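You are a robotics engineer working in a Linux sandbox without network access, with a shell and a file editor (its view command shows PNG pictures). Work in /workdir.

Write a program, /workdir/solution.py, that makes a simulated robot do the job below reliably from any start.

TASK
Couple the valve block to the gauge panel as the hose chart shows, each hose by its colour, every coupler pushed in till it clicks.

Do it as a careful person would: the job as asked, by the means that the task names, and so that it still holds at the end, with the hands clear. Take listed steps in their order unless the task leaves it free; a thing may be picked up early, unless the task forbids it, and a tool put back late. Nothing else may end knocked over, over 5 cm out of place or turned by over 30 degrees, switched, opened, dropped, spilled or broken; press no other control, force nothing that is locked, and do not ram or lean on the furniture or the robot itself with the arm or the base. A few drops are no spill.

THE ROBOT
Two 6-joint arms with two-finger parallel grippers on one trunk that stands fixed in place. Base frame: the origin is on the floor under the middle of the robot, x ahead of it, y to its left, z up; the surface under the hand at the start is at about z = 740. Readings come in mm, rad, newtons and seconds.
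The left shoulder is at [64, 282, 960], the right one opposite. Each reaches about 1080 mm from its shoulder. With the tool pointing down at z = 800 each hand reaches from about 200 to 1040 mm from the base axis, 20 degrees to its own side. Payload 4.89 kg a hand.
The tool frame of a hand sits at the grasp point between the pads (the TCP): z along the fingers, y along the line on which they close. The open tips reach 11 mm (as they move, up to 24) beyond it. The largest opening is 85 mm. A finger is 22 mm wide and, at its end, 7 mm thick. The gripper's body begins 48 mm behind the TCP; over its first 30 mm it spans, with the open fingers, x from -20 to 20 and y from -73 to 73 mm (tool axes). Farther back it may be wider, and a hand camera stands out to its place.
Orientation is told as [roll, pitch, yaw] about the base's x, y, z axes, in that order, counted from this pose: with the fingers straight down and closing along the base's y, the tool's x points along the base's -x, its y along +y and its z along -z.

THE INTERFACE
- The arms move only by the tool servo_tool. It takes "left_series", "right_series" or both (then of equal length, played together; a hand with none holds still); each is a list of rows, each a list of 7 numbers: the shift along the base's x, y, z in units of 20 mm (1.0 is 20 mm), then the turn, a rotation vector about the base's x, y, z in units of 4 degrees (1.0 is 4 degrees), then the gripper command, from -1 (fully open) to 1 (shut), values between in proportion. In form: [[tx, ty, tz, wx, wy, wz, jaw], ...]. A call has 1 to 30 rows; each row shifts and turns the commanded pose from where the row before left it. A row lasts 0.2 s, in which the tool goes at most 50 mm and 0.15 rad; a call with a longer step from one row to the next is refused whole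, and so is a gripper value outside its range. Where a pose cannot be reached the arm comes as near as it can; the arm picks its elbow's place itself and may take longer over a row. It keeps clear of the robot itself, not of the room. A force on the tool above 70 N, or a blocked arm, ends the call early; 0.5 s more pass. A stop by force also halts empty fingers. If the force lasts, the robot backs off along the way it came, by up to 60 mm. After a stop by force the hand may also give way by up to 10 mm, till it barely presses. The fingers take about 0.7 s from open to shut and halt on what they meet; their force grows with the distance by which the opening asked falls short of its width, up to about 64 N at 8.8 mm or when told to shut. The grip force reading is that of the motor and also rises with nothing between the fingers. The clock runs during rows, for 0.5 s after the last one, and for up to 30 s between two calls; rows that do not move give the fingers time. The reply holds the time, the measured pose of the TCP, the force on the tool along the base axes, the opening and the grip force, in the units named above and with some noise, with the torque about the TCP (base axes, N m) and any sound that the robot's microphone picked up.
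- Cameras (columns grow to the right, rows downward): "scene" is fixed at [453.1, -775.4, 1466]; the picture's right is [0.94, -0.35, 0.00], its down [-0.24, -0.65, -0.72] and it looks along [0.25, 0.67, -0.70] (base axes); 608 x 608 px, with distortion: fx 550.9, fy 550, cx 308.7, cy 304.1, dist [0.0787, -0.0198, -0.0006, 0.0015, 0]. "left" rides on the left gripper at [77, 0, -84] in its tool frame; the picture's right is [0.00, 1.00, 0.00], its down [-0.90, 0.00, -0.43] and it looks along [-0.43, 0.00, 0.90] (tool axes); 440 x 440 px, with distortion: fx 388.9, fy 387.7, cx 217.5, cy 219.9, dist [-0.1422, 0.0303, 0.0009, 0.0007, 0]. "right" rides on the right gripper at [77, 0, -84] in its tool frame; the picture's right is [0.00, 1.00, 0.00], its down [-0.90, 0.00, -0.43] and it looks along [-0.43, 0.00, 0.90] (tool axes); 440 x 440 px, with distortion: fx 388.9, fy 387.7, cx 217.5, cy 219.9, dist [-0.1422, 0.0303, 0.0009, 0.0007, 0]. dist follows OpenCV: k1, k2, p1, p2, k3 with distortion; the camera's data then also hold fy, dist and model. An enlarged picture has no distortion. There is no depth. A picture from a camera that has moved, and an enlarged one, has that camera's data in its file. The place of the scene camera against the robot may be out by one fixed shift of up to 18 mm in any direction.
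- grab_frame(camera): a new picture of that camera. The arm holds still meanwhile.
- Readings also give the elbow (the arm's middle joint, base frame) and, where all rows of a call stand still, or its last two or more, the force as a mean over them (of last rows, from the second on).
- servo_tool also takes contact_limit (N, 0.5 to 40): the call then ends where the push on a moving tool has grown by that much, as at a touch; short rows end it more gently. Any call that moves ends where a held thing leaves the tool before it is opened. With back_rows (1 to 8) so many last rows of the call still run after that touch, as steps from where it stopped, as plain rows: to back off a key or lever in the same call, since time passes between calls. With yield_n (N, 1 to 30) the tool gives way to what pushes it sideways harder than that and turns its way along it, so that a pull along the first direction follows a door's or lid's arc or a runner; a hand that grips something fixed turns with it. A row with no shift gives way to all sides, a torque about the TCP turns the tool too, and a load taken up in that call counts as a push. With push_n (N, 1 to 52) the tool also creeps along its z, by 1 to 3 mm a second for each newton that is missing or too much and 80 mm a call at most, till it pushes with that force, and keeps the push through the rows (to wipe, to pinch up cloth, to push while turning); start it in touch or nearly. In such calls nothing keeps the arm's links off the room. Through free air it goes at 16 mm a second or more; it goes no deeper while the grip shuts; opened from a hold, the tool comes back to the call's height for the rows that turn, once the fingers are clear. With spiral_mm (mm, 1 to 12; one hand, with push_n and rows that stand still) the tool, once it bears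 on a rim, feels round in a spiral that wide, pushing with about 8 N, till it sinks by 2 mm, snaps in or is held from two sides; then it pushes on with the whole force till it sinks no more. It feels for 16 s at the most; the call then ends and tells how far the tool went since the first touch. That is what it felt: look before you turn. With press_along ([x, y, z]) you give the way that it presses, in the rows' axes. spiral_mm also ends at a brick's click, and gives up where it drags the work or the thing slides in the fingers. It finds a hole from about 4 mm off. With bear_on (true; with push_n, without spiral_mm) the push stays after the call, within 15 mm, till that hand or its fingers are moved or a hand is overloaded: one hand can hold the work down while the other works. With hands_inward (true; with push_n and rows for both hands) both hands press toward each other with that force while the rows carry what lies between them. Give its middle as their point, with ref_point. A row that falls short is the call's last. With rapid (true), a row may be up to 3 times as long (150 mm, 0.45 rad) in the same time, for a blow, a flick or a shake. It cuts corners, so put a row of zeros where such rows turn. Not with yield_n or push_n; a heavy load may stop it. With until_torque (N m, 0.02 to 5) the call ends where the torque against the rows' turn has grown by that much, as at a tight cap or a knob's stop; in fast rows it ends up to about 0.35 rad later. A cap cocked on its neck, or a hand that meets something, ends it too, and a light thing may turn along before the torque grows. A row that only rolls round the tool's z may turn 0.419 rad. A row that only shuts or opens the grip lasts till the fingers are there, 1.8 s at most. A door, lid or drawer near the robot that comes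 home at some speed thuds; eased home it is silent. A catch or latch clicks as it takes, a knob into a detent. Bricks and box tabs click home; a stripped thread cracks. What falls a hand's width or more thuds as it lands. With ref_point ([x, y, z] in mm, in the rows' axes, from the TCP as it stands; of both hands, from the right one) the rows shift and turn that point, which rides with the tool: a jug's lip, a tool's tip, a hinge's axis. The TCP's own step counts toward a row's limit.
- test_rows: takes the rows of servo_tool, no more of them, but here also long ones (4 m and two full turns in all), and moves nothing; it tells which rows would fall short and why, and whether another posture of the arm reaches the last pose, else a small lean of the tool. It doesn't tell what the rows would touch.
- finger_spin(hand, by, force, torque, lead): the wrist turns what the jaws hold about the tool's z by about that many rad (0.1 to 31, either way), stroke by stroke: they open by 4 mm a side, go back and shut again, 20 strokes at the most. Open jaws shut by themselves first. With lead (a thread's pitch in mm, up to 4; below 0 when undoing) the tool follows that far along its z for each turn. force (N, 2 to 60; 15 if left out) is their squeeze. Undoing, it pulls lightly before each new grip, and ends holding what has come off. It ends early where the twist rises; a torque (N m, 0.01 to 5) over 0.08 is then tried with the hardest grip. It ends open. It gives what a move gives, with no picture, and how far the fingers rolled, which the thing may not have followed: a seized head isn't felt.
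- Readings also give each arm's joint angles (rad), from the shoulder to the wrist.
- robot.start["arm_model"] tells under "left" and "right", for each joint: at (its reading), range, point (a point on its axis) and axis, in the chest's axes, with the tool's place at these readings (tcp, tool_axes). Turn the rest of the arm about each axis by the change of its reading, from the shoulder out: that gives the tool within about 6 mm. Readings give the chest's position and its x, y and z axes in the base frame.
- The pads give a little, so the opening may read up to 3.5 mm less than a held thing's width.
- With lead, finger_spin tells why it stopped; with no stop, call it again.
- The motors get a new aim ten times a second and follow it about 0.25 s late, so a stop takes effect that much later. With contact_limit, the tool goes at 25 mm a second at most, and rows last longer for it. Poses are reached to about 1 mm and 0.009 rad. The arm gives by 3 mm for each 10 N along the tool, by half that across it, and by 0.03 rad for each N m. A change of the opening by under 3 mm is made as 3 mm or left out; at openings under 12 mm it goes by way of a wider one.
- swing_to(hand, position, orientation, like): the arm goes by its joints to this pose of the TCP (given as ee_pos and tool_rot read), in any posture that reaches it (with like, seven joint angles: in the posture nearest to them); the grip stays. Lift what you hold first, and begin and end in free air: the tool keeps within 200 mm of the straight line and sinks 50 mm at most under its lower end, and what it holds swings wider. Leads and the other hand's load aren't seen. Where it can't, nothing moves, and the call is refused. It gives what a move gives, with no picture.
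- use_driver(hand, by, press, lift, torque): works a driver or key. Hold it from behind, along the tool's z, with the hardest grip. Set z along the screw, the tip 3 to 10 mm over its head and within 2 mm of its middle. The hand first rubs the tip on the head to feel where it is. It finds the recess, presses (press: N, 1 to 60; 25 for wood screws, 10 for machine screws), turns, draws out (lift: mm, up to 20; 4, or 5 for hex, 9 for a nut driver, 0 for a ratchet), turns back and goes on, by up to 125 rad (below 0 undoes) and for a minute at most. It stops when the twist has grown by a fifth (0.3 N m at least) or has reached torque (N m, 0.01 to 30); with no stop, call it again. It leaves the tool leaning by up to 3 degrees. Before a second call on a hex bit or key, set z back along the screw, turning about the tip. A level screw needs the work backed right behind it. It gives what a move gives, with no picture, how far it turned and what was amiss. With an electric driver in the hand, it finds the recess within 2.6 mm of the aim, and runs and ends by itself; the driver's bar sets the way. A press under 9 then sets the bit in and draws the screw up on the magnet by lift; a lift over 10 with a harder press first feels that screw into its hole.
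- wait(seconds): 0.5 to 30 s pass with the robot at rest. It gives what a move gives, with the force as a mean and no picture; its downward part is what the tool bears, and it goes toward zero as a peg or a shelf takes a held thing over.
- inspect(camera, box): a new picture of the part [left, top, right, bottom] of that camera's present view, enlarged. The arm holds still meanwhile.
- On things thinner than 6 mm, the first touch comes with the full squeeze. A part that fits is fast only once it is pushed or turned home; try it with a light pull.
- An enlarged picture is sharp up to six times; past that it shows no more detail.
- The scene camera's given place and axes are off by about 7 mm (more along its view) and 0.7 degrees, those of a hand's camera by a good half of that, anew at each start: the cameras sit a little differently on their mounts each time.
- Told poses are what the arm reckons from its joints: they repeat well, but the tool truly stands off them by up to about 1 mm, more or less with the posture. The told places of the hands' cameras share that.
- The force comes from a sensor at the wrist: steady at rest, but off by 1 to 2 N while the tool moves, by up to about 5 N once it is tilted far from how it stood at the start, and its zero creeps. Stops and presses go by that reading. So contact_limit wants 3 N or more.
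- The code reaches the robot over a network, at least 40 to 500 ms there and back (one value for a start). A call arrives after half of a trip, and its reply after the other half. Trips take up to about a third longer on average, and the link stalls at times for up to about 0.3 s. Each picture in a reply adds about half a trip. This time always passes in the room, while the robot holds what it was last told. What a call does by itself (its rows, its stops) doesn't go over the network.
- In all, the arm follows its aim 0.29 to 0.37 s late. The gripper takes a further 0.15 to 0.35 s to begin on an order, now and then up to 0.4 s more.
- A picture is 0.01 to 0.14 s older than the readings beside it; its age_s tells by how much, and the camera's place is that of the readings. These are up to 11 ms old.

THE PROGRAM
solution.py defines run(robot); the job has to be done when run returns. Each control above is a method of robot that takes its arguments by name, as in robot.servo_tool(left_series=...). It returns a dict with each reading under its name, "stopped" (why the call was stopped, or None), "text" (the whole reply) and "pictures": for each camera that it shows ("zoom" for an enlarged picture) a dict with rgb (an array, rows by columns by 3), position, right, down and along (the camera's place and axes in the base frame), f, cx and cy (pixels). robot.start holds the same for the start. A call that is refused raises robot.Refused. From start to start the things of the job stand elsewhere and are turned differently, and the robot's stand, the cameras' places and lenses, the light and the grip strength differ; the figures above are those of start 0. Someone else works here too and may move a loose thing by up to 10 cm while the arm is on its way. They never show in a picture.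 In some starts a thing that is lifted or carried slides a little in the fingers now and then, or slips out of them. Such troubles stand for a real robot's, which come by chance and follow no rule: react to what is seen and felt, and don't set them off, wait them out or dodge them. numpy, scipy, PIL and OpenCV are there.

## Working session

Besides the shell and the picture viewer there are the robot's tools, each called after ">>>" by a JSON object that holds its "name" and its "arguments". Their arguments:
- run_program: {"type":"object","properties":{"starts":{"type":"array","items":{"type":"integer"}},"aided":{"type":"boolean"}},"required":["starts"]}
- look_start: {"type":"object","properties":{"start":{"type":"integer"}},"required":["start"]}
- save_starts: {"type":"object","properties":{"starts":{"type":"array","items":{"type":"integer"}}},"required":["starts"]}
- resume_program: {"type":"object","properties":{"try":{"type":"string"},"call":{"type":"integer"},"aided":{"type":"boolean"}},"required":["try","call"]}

Start 0 reads:
time_s: 0.0
left_ee_pos: [677.6, 303.4, 1039.8]
left_tool_rot: [0.002, 0.0, -0.005]
left_ft_force: [0.0, 0.0, 0.0]
left_moment: [0.0, 0.0, 0.0]
left_width: 85.3
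left_grasp_force: 0.1
left_joint angles: [-0.026, 0.312, 0.0, 1.47, 1.784, 1.573, -0.031]
left_elbow: [191.0, 417.1, 1364.0]
right_ee_pos: [541.1, -146.6, 1043.8]
right_tool_rot: [0.0, 0.0, 0.0]
right_ft_force: [0.0, 0.0, 0.0]
right_moment: [0.0, 0.0, 0.0]
right_width: 85.3
right_grasp_force: 0.0
right_joint angles: [0.272, 0.133, 0.0, 1.682, 1.817, 1.571, 0.272]
right_elbow: [113.0, -398.0, 1381.0]
chest position: [0.0, 0.2, 960.2]
chest axes: [[1.0, 0.0, 0.0], [0.0, 1.0, 0.0], [0.0, 0.0, 1.0]]
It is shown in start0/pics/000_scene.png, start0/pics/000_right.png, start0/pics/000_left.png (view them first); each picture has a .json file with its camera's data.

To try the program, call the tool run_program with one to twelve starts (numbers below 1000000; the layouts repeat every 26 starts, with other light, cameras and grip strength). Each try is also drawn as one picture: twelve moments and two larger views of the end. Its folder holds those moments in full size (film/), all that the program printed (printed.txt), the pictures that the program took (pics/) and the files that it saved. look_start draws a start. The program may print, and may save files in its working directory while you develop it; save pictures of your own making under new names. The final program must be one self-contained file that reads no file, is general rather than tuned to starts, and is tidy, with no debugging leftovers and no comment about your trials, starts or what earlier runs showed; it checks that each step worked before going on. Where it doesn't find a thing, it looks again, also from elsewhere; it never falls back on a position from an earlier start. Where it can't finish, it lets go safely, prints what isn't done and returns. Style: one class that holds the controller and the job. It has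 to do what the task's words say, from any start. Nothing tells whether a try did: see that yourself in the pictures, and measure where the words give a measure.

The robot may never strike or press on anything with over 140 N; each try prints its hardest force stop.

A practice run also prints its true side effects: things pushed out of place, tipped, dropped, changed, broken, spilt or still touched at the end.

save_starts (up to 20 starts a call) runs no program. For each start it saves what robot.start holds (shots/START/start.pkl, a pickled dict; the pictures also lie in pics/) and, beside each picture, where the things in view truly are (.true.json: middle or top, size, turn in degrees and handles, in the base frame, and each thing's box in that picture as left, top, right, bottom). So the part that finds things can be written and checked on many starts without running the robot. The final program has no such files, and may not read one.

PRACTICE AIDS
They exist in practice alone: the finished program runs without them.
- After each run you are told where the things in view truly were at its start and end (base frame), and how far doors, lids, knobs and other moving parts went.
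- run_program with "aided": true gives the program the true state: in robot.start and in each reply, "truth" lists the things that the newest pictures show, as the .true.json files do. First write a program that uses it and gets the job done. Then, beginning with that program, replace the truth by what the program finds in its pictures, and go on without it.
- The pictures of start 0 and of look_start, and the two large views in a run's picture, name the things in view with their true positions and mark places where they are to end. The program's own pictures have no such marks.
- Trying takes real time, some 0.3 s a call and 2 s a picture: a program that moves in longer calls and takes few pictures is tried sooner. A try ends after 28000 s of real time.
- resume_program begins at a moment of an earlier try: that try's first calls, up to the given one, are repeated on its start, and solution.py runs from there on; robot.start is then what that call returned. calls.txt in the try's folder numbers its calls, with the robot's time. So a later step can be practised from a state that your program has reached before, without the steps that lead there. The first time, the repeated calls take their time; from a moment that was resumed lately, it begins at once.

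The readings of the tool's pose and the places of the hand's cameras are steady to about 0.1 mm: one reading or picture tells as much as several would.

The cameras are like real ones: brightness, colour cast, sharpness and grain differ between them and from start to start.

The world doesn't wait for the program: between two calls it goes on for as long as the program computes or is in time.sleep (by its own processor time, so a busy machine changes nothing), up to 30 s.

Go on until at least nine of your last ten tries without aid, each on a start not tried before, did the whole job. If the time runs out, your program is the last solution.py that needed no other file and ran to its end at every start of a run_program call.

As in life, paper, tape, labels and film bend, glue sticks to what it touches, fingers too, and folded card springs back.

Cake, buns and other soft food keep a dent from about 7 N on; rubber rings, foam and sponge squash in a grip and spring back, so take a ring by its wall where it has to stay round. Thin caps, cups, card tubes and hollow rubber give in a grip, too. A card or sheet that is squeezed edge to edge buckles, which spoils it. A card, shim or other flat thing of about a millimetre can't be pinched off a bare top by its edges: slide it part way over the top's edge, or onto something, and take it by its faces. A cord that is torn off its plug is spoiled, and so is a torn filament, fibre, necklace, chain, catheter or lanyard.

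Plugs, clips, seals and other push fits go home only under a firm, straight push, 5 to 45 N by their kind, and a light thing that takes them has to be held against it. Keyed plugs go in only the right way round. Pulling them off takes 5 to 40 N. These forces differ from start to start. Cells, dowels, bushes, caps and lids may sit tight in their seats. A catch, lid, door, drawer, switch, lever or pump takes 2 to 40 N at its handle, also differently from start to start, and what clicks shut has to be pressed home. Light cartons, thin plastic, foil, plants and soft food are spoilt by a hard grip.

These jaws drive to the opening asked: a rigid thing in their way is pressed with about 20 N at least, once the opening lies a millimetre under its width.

```bash
cd /workdir; ls -laR . | head -50; cat start0/pics/*.json; nproc; free -g; python3 -V; pip list 2>/dev/null
```

```text
.:
total 16
drwxr-xr-x  4 agent agent 4096 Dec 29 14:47 .
drwxr-xr-x 22 root  root  4096 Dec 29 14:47 ..
drwxr-xr-x  2 agent agent 4096 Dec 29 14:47 pics
drwxr-xr-x  3 agent agent 4096 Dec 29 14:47 start0

./pics:
total 8
drwxr-xr-x 2 agent agent 4096 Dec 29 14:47 .
drwxr-xr-x 4 agent agent 4096 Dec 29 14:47 ..

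./start0:
total 12
drwxr-xr-x 3 agent agent 4096 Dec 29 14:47 .
drwxr-xr-x 4 agent agent 4096 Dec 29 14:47 ..
drwxr-xr-x 2 agent agent 4096 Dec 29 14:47 pics

./start0/pics:
total 1144
drwxr-xr-x 2 agent agent   4096 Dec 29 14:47 .
drwxr-xr-x 3 agent agent   4096 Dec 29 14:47 ..
-rw-r--r-- 1 agent agent    267 Jan  1  1970 000_left.json
-rw-r--r-- 1 agent agent 269357 Jan  1  1970 000_left.png
-rw-r--r-- 1 agent agent    273 Jan  1  1970 000_right.json
-rw-r--r-- 1 agent agent 288823 Jan  1  1970 000_right.png
-rw-r--r-- 1 agent agent    276 Jan  1  1970 000_scene.json
-rw-r--r-- 1 agent agent 588931 Jan  1  1970 000_scene.png
{"position": [599.8, 303.3, 1124.8], "right": [0.0038, 1.0, 0.0018], "down": [0.9023, -0.0042, 0.431], "along": [0.431, -0.0, -0.9023], "f": 388.9, "cx": 217.5, "cy": 219.9, "fy": 387.7, "dist": [-0.1422, 0.0303, 0.0009, 0.0007, 0], "model": "radial", "age_s": 0.097}{"position": [464.8, -146.3, 1128.6], "right": [-0.0011, 1.0, -0.0003], "down": [0.9026, 0.0012, 0.4304], "along": [0.4304, 0.0001, -0.9026], "f": 388.9, "cx": 217.5, "cy": 219.9, "fy": 387.7, "dist": [-0.1422, 0.0303, 0.0009, 0.0007, 0], "model": "radial", "age_s": 0.128}{"position": [453.1, -775.4, 1466.0], "right": [0.9377, -0.3475, 0.0], "down": [-0.2424, -0.6542, -0.7164], "along": [0.2489, 0.6718, -0.6976], "f": 550.9, "cx": 308.7, "cy": 304.1, "fy": 550.0, "dist": [0.0787, -0.0198, -0.0006, 0.0015, 0], "model": "radial", "age_s": 0.105}2
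               total        used        free      shared  buff/cache   available
Mem:               3           0           3           0           0           3
Swap:              0           0           0
Python 3.13.15
```

View /workdir/start0/pics/000_scene.png

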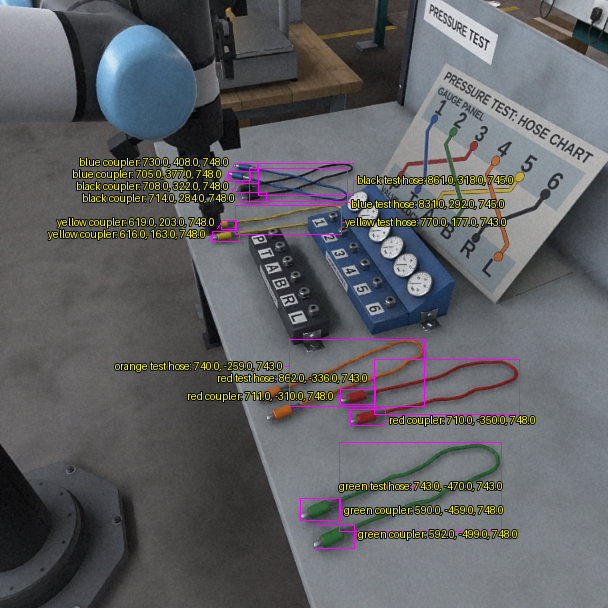

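View /workdir/start0/pics/000_right.png

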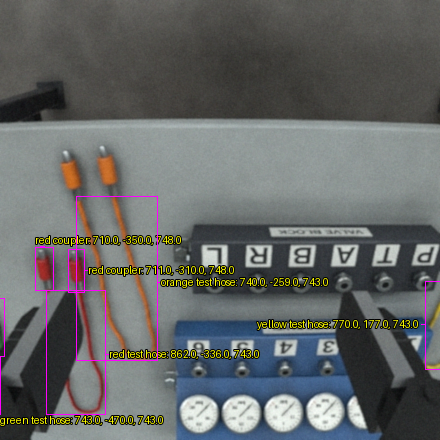

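View /workdir/start0/pics/000_left.png

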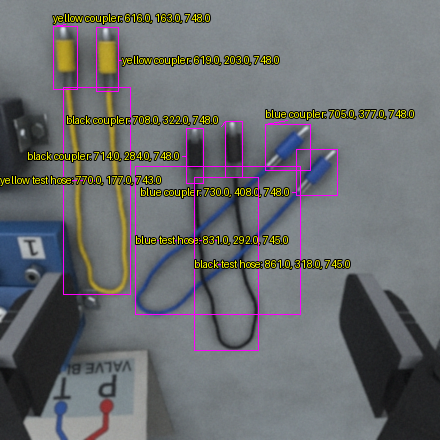

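>>> {"name": "save_starts", "arguments": {"starts": [0,1,2,3,4,5,6,7,8,9,10,11,12]}}

```text
shots/0: start.pkl, pics/000_scene.true.json, pics/000_right.true.json, pics/000_left.true.json
shots/1: start.pkl, pics/000_scene.true.json, pics/000_right.true.json, pics/000_left.true.json
shots/2: start.pkl, pics/000_scene.true.json, pics/000_right.true.json, pics/000_left.true.json
shots/3: start.pkl, pics/000_scene.true.json, pics/000_right.true.json, pics/000_left.true.json
shots/4: start.pkl, pics/000_scene.true.json, pics/000_right.true.json, pics/000_left.true.json
shots/5: start.pkl, pics/000_scene.true.json, pics/000_right.true.json, pics/000_left.true.json
shots/6: start.pkl, pics/000_scene.true.json, pics/000_right.true.json, pics/000_left.true.json
shots/7: start.pkl, pics/000_scene.true.json, pics/000_right.true.json, pics/000_left.true.json
shots/8: start.pkl, pics/000_scene.true.json, pics/000_right.true.json, pics/000_left.true.json
shots/9: start.pkl, pics/000_scene.true.json, pics/000_right.true.json, pics/000_left.true.json
shots/10: start.pkl, pics/000_scene.true.json, pics/000_right.true.json, pics/000_left.true.json
shots/11: start.pkl, pics/000_scene.true.json, pics/000_right.true.json, pics/000_left.true.json
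shots/12: start.pkl, pics/000_scene.true.json, pics/000_right.true.json, pics/000_left.true.json
```

>>> {"name": "look_start", "arguments": {"start": 1}}

```text
time_s: 0.0
left_ee_pos: [557.3, 282.0, 1068.0]
left_tool_rot: [0.0, 0.0, 0.0]
left_ft_force: [0.0, 0.0, 0.0]
left_moment: [0.0, 0.0, 0.0]
left_width: 85.3
left_grasp_force: 0.0
left_joint angles: [0.009, 0.031, 0.0, 1.731, 1.763, 1.571, 0.007]
left_elbow: [72.9, 413.0, 1385.0]
right_ee_pos: [533.2, -172.4, 1075.4]
right_tool_rot: [0.0, 0.0, 0.0]
right_ft_force: [0.0, 0.0, 0.0]
right_moment: [0.0, 0.0, 0.0]
right_width: 85.3
right_grasp_force: 0.1
right_joint angles: [0.229, 0.072, 0.0, 1.669, 1.74, 1.571, 0.227]
right_elbow: [88.0, -406.0, 1384.0]
chest position: [-0.2, -0.0, 960.0]
chest axes: [[1.0, 0.0, 0.0], [0.0, 1.0, 0.0], [0.0, 0.0, 1.0]]
pictures: runs/002_start1/pics/000_scene.png, runs/002_start1/pics/000_right.png, runs/002_start1/pics/000_left.png
```

```bash
cd /workdir; ls -R shots/0; cat shots/0/pics/000_scene.true.json; echo; cat shots/0/pics/000_right.true.json; python3 -c "
import pickle
d=pickle.load(open('shots/0/start.pkl','rb'))
for k,v in d.items():
    if k!='pictures': print(k, v)
for k,v in d['pictures'].items(): print(k, {a:b for a,b in v.items() if a!='rgb'})
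"; python3 -c "
import numpy, scipy, cv2, PIL; print(numpy.__version__, scipy.__version__, cv2.__version__, PIL.__version__)"; python3 -c "import matplotlib"; python3 -c "import skimage"; python3 -c "import torch"; which gcc g++
```

```text
shots/0:
pics
start.pkl

shots/0/pics:
000_left.json
000_left.png
000_left.true.json
000_right.json
000_right.png
000_right.true.json
000_scene.json
000_scene.png
000_scene.true.json
{"time_s": 0.0, "things": [{"name": "red test hose", "centre": [862.0, -336.0, 743.0], "corners": [[738.0, -311.0, 748.0], [737.0, -351.0, 748.0], [976.0, -355.0, 743.0], [972.0, -327.0, 743.0]], "top_z": 748.0, "box": [374, 359, 519, 414]}, {"name": "red coupler", "centre": [711.0, -310.0, 748.0], "size": [16.0, 16.0, 56.0], "yaw": -92.0, "tilt": 90, "foot_top_z": [740.0, 756.0], "box": [340, 389, 375, 404]}, {"name": "red coupler", "centre": [710.0, -350.0, 748.0], "size": [16.0, 16.0, 56.0], "yaw": -92.0, "tilt": 90, "foot_top_z": [740.0, 756.0], "box": [350, 409, 385, 425]}, {"name": "blue test hose", "centre": [831.0, 292.0, 745.0], "corners": [[725.0, 359.0, 748.0], [898.0, 208.0, 743.0], [920.0, 227.0, 742.0], [752.0, 393.0, 748.0]], "top_z": 748.0, "box": [249, 168, 347, 201]}, {"name": "blue coupler", "centre": [730.0, 408.0, 748.0], "size": [16.0, 16.0, 56.0], "yaw": -126.0, "tilt": 90, "foot_top_z": [740.0, 756.0], "box": [235, 163, 257, 171]}, {"name": "blue coupler", "centre": [705.0, 377.0, 748.0], "size": [16.0, 16.0, 56.0], "yaw": -132.0, "tilt": 90, "foot_top_z": [740.0, 756.0], "box": [228, 171, 250, 180]}, {"name": "yellow test hose", "centre": [770.0, 177.0, 743.0], "corners": [[643.0, 162.0, 748.0], [881.0, 158.0, 743.0], [883.0, 187.0, 743.0], [646.0, 202.0, 748.0]], "top_z": 748.0, "box": [235, 205, 341, 234]}, {"name": "yellow coupler",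 "centre": [619.0, 203.0, 748.0], "size": [16.0, 16.0, 56.0], "yaw": -92.0, "tilt": 90, "foot_top_z": [740.0, 756.0], "box": [221, 220, 236, 229]}, {"name": "yellow coupler", "centre": [616.0, 163.0, 748.0], "size": [16.0, 16.0, 56.0], "yaw": -92.0, "tilt": 90, "foot_top_z": [740.0, 756.0], "box": [212, 231, 239, 241]}, {"name": "green test hose", "centre": [743.0, -470.0, 743.0], "corners": [[617.0, -458.0, 748.0], [619.0, -498.0, 748.0], [857.0, -478.0, 743.0], [851.0, -451.0, 743.0]], "top_z": 748.0, "box": [339, 442, 501, 531]}, {"name": "green coupler", "centre": [590.0, -459.0, 748.0], "size": [16.0, 16.0, 56.0], "yaw": -86.0, "tilt": 90, "foot_top_z": [740.0, 756.0], "box": [300, 498, 340, 520]}, {"name": "green coupler", "centre": [592.0, -499.0, 748.0], "size": [16.0, 16.0, 56.0], "yaw": -86.0, "tilt": 90, "foot_top_z": [740.0, 756.0], "box": [313, 525, 354, 548]}, {"name": "black test hose", "centre": [861.0, 318.0, 745.0], "corners": [[734.0, 324.0, 749.0], [741.0, 284.0, 748.0], [975.0, 321.0, 744.0], [967.0, 347.0, 743.0]], "top_z": 750.0, "box": [258, 163, 353, 195]}, {"name": "black coupler", "centre": [708.0, 322.0, 748.0], "size": [16.0, 16.0, 56.0], "yaw": -86.0, "tilt": 88, "foot_top_z": [740.0, 757.0], "box": [235, 183, 258, 192]}, {"name": "black coupler", "centre": [714.0, 284.0, 748.0], "size": [16.0, 16.0, 56.0], "yaw": -90.0, "tilt": 90, "foot_top_z": [740.0, 756.0], "box": [241, 192, 266, 201]}, {"name": "orange test hose", "centre": [740.0, -259.0, 743.0], "corners": [[614.0, -254.0, 748.0], [619.0, -294.0, 748.0], [854.0, -261.0, 743.0], [850.0, -232.0, 743.0]], "top_z": 748.0, "box": [289, 339, 424, 406]}]}
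{"time_s": 0.0, "things": [{"name": "red test hose", "centre": [862.0, -336.0, 743.0], "corners": [[738.0, -311.0, 748.0], [737.0, -351.0, 748.0], [976.0, -355.0, 743.0], [972.0, -327.0, 743.0]], "top_z": 748.0, "box": [46, 290, 105, 414]}, {"name": "red coupler", "centre": [711.0, -310.0, 748.0], "size": [16.0, 16.0, 56.0], "yaw": -92.0, "tilt": 90, "foot_top_z": [740.0, 756.0], "box": [68, 249, 84, 292]}, {"name": "red coupler", "centre": [710.0, -350.0, 748.0], "size": [16.0, 16.0, 56.0], "yaw": -92.0, "tilt": 90, "foot_top_z": [740.0, 756.0], "box": [35, 247, 53, 290]}, {"name": "blue test hose", "centre": [831.0, 292.0, 745.0], "corners": [[725.0, 359.0, 748.0], [898.0, 208.0, 743.0], [920.0, 227.0, 742.0], [752.0, 393.0, 748.0]], "top_z": 748.0}, {"name": "blue coupler", "centre": [730.0, 408.0, 748.0], "size": [16.0, 16.0, 56.0], "yaw": -126.0, "tilt": 90, "foot_top_z": [740.0, 756.0]}, {"name": "blue coupler", "centre": [705.0, 377.0, 748.0], "size": [16.0, 16.0, 56.0], "yaw": -132.0, "tilt": 90, "foot_top_z": [740.0, 756.0]}, {"name": "yellow test hose", "centre": [770.0, 177.0, 743.0], "corners": [[643.0, 162.0, 748.0], [881.0, 158.0, 743.0], [883.0, 187.0, 743.0], [646.0, 202.0, 748.0]], "top_z": 748.0, "box": [425, 281, 450, 369]}, {"name": "yellow coupler", "centre": [619.0, 203.0, 748.0], "size": [16.0, 16.0, 56.0], "yaw": -92.0, "tilt": 90, "foot_top_z": [740.0, 756.0]}, {"name": "yellow coupler", "centre": [616.0, 163.0, 748.0], "size": [16.0, 16.0, 56.0], "yaw": -92.0, "tilt": 90, "foot_top_z": [740.0, 756.0]}, {"name": "green test hose", "centre": [743.0, -470.0, 743.0], "corners": [[617.0, -458.0, 748.0], [619.0, -498.0, 748.0], [857.0, -478.0, 743.0], [851.0, -451.0, 743.0]], "top_z": 748.0, "box": [-14, 298, 4, 356]}, {"name": "green coupler", "centre":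 [590.0, -459.0, 748.0], "size": [16.0, 16.0, 56.0], "yaw": -86.0, "tilt": 90, "foot_top_z": [740.0, 756.0]}, {"name": "green coupler", "centre": [592.0, -499.0, 748.0], "size": [16.0, 16.0, 56.0], "yaw": -86.0, "tilt": 90, "foot_top_z": [740.0, 756.0]}, {"name": "black test hose", "centre": [861.0, 318.0, 745.0], "corners": [[734.0, 324.0, 749.0], [741.0, 284.0, 748.0], [975.0, 321.0, 744.0], [967.0, 347.0, 743.0]], "top_z": 750.0}, {"name": "black coupler", "centre": [708.0, 322.0, 748.0], "size": [16.0, 16.0, 56.0], "yaw": -86.0, "tilt": 88, "foot_top_z": [740.0, 757.0]}, {"name": "black coupler", "centre": [714.0, 284.0, 748.0], "size": [16.0, 16.0, 56.0], "yaw": -90.0, "tilt": 90, "foot_top_z": [740.0, 756.0]}, {"name": "orange test hose", "centre": [740.0, -259.0, 743.0], "corners": [[614.0, -254.0, 748.0], [619.0, -294.0, 748.0], [854.0, -261.0, 743.0], [850.0, -232.0, 743.0]], "top_z": 748.0, "box": [76, 196, 157, 360]}]}stopped None
text time_s: 0.0
left_ee_pos: [677.6, 303.4, 1039.8]
left_tool_rot: [0.002, 0.0, -0.005]
left_ft_force: [0.0, 0.0, 0.0]
left_moment: [0.0, 0.0, 0.0]
left_width: 85.3
left_grasp_force: 0.1
left_joint angles: [-0.026, 0.312, 0.0, 1.47, 1.784, 1.573, -0.031]
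left_elbow: [191.0, 417.1, 1364.0]
right_ee_pos: [541.1, -146.6, 1043.8]
right_tool_rot: [0.0, 0.0, 0.0]
right_ft_force: [0.0, 0.0, 0.0]
right_moment: [0.0, 0.0, 0.0]
right_width: 85.3
right_grasp_force: 0.0
right_joint angles: [0.272, 0.133, 0.0, 1.682, 1.817, 1.571, 0.272]
right_elbow: [113.0, -398.0, 1381.0]
chest position: [0.0, 0.2, 960.2]
chest axes: [[1.0, 0.0, 0.0], [0.0, 1.0, 0.0], [0.0, 0.0, 1.0]]
time_s 0.0
left_ee_pos [677.6, 303.4, 1039.8]
left_tool_rot [0.002, 0.0, -0.005]
left_ft_force [0.0, 0.0, 0.0]
left_moment [0.0, 0.0, 0.0]
left_width 85.3
left_grasp_force 0.1
left_joint angles [-0.026, 0.312, 0.0, 1.47, 1.784, 1.573, -0.031]
left_elbow [191.0, 417.1, 1364.0]
right_ee_pos [541.1, -146.6, 1043.8]
right_tool_rot [0.0, 0.0, 0.0]
right_ft_force [0.0, 0.0, 0.0]
right_moment [0.0, 0.0, 0.0]
right_width 85.3
right_grasp_force 0.0
right_joint angles [0.272, 0.133, 0.0, 1.682, 1.817, 1.571, 0.272]
right_elbow [113.0, -398.0, 1381.0]
chest position [0.0, 0.2, 960.2]
chest axes [[1.0, 0.0, 0.0], [0.0, 1.0, 0.0], [0.0, 0.0, 1.0]]
arm_model {'left': {'at': [-0.02705, 0.31276, 0.0, 1.47044, 1.7839, 1.57307, -0.03211], 'range': [[-2.96706, 2.96706], [-1.65806, 1.95477], [0.0, 0.0], [0.03491, 2.86234], [-1.15192, 4.76475], [-2.96706, 2.96706], [-3.05433, 3.05433]], 'point': [[60.0, 420.0, 0.0], [63.7, 282.0, 0.0], [63.7, 282.0, 0.0], [190.9, 416.5, 404.4], [574.0, 426.9, 321.8], [577.4, 299.9, 321.8], [677.4, 302.9, 221.8]], 'axis': [[0.0, 0.0, -1.0], [-0.027, 0.9996, 0.0], [0.0, 0.0, 0.0], [-0.027, 0.9996, 0.0], [0.027, -0.9996, 0.0], [0.9996, 0.027, 0.0007], [-0.0006, -0.0023, 1.0]], 'slides': [False, False, False, False, False, False, False], 'tcp': [677.5, 303.2, 79.8], 'tool_axes': [[-1.0, 0.005, -0.0006], [0.005, 1.0, 0.0023], [0.0006, 0.0023, -1.0]]}, 'right':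 {'at': [0.2721, 0.13334, 0.0, 1.68302, 1.81671, 1.5708, 0.27245], 'range': [[-2.96706, 2.96706], [-1.65806, 1.95477], [0.0, 0.0], [0.03491, 2.86234], [-1.15192, 4.76475], [-2.96706, 2.96706], [-3.05433, 3.05433]], 'point': [[60.0, -420.0, 0.0], [22.9, -287.1, 0.0], [22.9, -287.1, 0.0], [112.6, -398.1, 421.2], [478.8, -295.9, 326.0], [444.7, -173.5, 326.0], [541.0, -146.6, 226.0]], 'axis': [[0.0, 0.0, 1.0], [-0.2688, 0.9632, 0.0], [0.0, 0.0, 0.0], [-0.2688, 0.9632, 0.0], [0.2688, -0.9632, 0.0], [-0.9632, -0.2688, -0.0004], [0.0004, 0.0001, -1.0]], 'slides': [False, False, False, False, False, False, False], 'tcp': [541.1, -146.6, 83.9], 'tool_axes': [[-1.0, 0.0003, -0.0004], [0.0003, 1.0, 0.0001], [0.0004, 0.0001, -1.0]]}}
scene {'position': array([ 453.1, -775.4, 1466. ]), 'right': array([ 0.9377, -0.3475,  0.    ]), 'down': array([-0.2424, -0.6542, -0.7164]), 'along': array([ 0.2489,  0.6718, -0.6976]), 'f': 550.9, 'cx': 308.7, 'cy': 304.1, 'fy': 550.0, 'dist': array([ 0.0787, -0.0198, -0.0006,  0.0015,  0.    ]), 'model': 'radial', 'age_s': 0.105}
right {'position': array([ 464.8, -146.3, 1128.6]), 'right': array([-1.1e-03,  1.0e+00, -3.0e-04]), 'down': array([0.9026, 0.0012, 0.4304]), 'along': array([ 4.304e-01,  1.000e-04, -9.026e-01]), 'f': 388.9, 'cx': 217.5, 'cy': 219.9, 'fy': 387.7, 'dist': array([-0.1422,  0.0303,  0.0009,  0.0007,  0.    ]), 'model': 'radial', 'age_s': 0.128}
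left {'position': array([ 599.8,  303.3, 1124.8]), 'right': array([0.0038, 1.    , 0.0018]), 'down': array([ 0.9023, -0.0042,  0.431 ]), 'along': array([ 0.431 , -0.    , -0.9023]), 'f': 388.9, 'cx': 217.5, 'cy': 219.9, 'fy': 387.7, 'dist': array([-0.1422,  0.0303,  0.0009,  0.0007,  0.    ]), 'model': 'radial', 'age_s': 0.097}
2.3.5 1.16.1 4.12.0 12.3.0Traceback (most recent call last):
  File "<string>", line 1, in <module>
    import matplotlib
ModuleNotFoundError: No module named 'matplotlib'
Traceback (most recent call last):
  File "<string>", line 1, in <module>
    import skimage
ModuleNotFoundError: No module named 'skimage'
Traceback (most recent call last):
  File "<string>", line 1, in <module>
    import torch
ModuleNotFoundError: No module named 'torch'
which: no gcc in (/usr/local/sbin:/usr/local/bin:/usr/sbin:/usr/bin:/sbin:/bin)
which: no g++ in (/usr/local/sbin:/usr/local/bin:/usr/sbin:/usr/bin:/sbin:/bin)
```

>>> {"name": "save_starts", "arguments": {"starts": [13,14,15,16,17,18,19,20,21,22,23,24,25]}}

```text
shots/13: start.pkl, pics/000_scene.true.json, pics/000_right.true.json, pics/000_left.true.json
shots/14: start.pkl, pics/000_scene.true.json, pics/000_right.true.json, pics/000_left.true.json
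shots/15: start.pkl, pics/000_scene.true.json, pics/000_right.true.json, pics/000_left.true.json
shots/16: start.pkl, pics/000_scene.true.json, pics/000_right.true.json, pics/000_left.true.json
shots/17: start.pkl, pics/000_scene.true.json, pics/000_right.true.json, pics/000_left.true.json
shots/18: start.pkl, pics/000_scene.true.json, pics/000_right.true.json, pics/000_left.true.json
shots/19: start.pkl, pics/000_scene.true.json, pics/000_right.true.json, pics/000_left.true.json
shots/20: start.pkl, pics/000_scene.true.json, pics/000_right.true.json, pics/000_left.true.json
shots/21: start.pkl, pics/000_scene.true.json, pics/000_right.true.json, pics/000_left.true.json
shots/22: start.pkl, pics/000_scene.true.json, pics/000_right.true.json, pics/000_left.true.json
shots/23: start.pkl, pics/000_scene.true.json, pics/000_right.true.json, pics/000_left.true.json
shots/24: start.pkl, pics/000_scene.true.json, pics/000_right.true.json, pics/000_left.true.json
shots/25: start.pkl, pics/000_scene.true.json, pics/000_right.true.json, pics/000_left.true.json
```

```bash
cd /workdir; mkdir -p v; cat > mont.py <<'E'
import pickle, numpy as np, cv2
ims=[]
for s in range(26):
    d=pickle.load(open(f'shots/{s}/start.pkl','rb'))
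    im=d['pictures']['scene']['rgb'].copy()
    cv2.putText(im,str(s),(10,590),0,1,(255,255,0),2)
    ims.append(im)
    print(s, d['left_ee_pos'], d['right_ee_pos'], d['pictures']['scene']['position'], d['pictures']['scene']['f'], d['pictures']['left']['f'], d['chest position'])
ims+= [np.zeros_like(ims[0])]*4
for k in range(5):
    a=ims[k*6:k*6+6]
    m=np.vstack([np.hstack(a[:3]),np.hstack(a[3:])])
    cv2.imwrite(f'v/m{k}.png',m[...,::-1])
E
python3 mont.py; cat shots/*/pics/*true.json | grep -o '"name": "[^"]*"' | sort | uniq -c
```

```text
0 [677.6, 303.4, 1039.8] [541.1, -146.6, 1043.8] [ 453.1 -775.4 1466. ] 550.9 388.9 [0.0, 0.2, 960.2]
1 [557.3, 282.0, 1068.0] [533.2, -172.4, 1075.4] [ 544.   473.3 1743.4] 578.2 388.9 [-0.2, -0.0, 960.0]
2 [713.0, 361.9, 999.3] [554.3, -272.0, 1043.4] [   26.8 -1325.1  1771.9] 812.4 388.9 [0.2, -0.2, 960.0]
3 [641.6, 303.4, 1012.5] [522.4, -203.0, 1096.7] [ 623.1 -723.6 1541.3] 528.0 388.9 [0.0, -0.0, 960.0]
4 [557.7, 389.1, 1064.2] [623.1, -214.9, 1009.3] [ 464.6  855.7 1927.1] 786.4 388.9 [0.0, 0.1, 960.0]
5 [637.2, 353.3, 1003.3] [521.8, -204.9, 1106.6] [ 660.5 -828.9 1399.4] 551.7 388.9 [-0.0, -0.0, 960.0]
6 [596.5, 328.8, 1078.7] [534.5, -169.7, 1100.3] [ 308.  -711.7 1366.2] 566.6 388.9 [0.2, 0.0, 959.8]
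7 [595.6, 401.2, 1001.4] [547.9, -119.0, 1017.6] [ 603.2 -440.3 1655.3] 521.5 388.9 [-0.1, 0.1, 960.0]
8 [532.8, 310.9, 1009.0] [524.8, -194.6, 1105.6] [ 475.5  628.5 1642.2] 570.7 388.9 [0.0, -0.2, 959.9]
9 [612.8, 216.9, 1007.0] [674.4, -348.7, 1035.8] [ 718.1  631.  1479.4] 596.9 388.9 [0.0, -0.0, 960.0]
10 [586.0, 373.6, 999.0] [610.3, -276.4, 1009.1] [ 318.   430.8 1688.9] 514.5 388.9 [0.0, 0.0, 960.1]
11 [676.9, 203.2, 1023.5] [542.6, -328.4, 1010.2] [ 571.2 -930.1 1432.3] 584.9 388.9 [-0.0, -0.1, 959.8]
12 [630.9, 303.2, 1079.8] [525.2, -196.4, 1105.2] [ 562.3 -631.4 1666.4] 563.6 388.9 [0.2, -0.1, 960.1]
13 [572.3, 346.9, 1065.8] [531.2, -178.0, 1039.1] [ 490.9 -712.2 1550.5] 675.9 388.9 [-0.0, 0.1, 960.1]
14 [629.3, 369.5, 1011.7] [586.6, -161.3, 1029.9] [ 608.9  553.6 1651. ] 550.5 388.9 [0.0, 0.0, 959.8]
15 [684.9, 329.9, 1047.9] [626.1, -301.9, 1104.5] [ 358.1 -830.1 1405.1] 568.6 388.9 [-0.2, 0.1, 960.1]
16 [629.2, 311.0, 1097.5] [583.8, -167.8, 1105.0] [ 161.6 -660.8 1479.5] 600.1 388.9 [-0.0, -0.0, 960.0]
17 [650.4, 381.0, 1100.7] [558.6, -46.7, 1046.7] [ 482.9   65.6 1866.9] 477.2 388.9 [-0.2, -0.0, 959.9]
18 [527.2, 294.2, 1088.0] [537.2, -159.0, 1060.6] [ 590.4  707.8 1575.3] 582.7 388.9 [-0.2, -0.0, 959.9]
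19 [663.8, 221.8, 1030.7] [531.8, -177.5, 1060.2] [  202.9 -1410.4  1894.9] 812.4 388.9 [-0.1, 0.0, 960.2]
20 [537.3, 159.6, 1076.8] [524.2, -198.3, 1046.3] [ 376.4 -778.9 1454.2] 604.5 388.9 [0.2, 0.1, 960.1]
21 [624.6, 415.2, 1068.6] [552.8, -93.3, 1019.1] [ 457.3 -782.1 1407.4] 649.7 388.9 [0.0, -0.1, 959.9]
22 [615.4, 388.0, 1059.9] [538.5, -156.4, 1103.2] [ 785.3  894.7 1508.5] 539.9 388.9 [0.1, 0.0, 960.1]
23 [631.6, 300.3, 1102.1] [664.9, -266.3, 1079.9] [ 443.5   81.7 1844.3] 480.5 388.9 [0.1, -0.0, 960.1]
24 [670.4, 307.7, 1050.2] [592.9, -140.9, 1093.3] [ 535.5 -655.5 1458.1] 583.7 388.9 [-0.1, -0.1, 959.9]
25 [609.6, 405.0, 1057.9] [566.1, -210.3, 1104.4] [ 512.6 -620.7 1606.9] 598.4 388.9 [-0.1, -0.0, 959.9]
    156 "name": "black coupler"
     78 "name": "black test hose"
    156 "name": "blue coupler"
     78 "name": "blue test hose"
    150 "name": "green coupler"
     78 "name": "green test hose"
      6 "name": "orange coupler"
     78 "name": "orange test hose"
    156 "name": "red coupler"
     78 "name": "red test hose"
    156 "name": "yellow coupler"
     78 "name": "yellow test hose"
```

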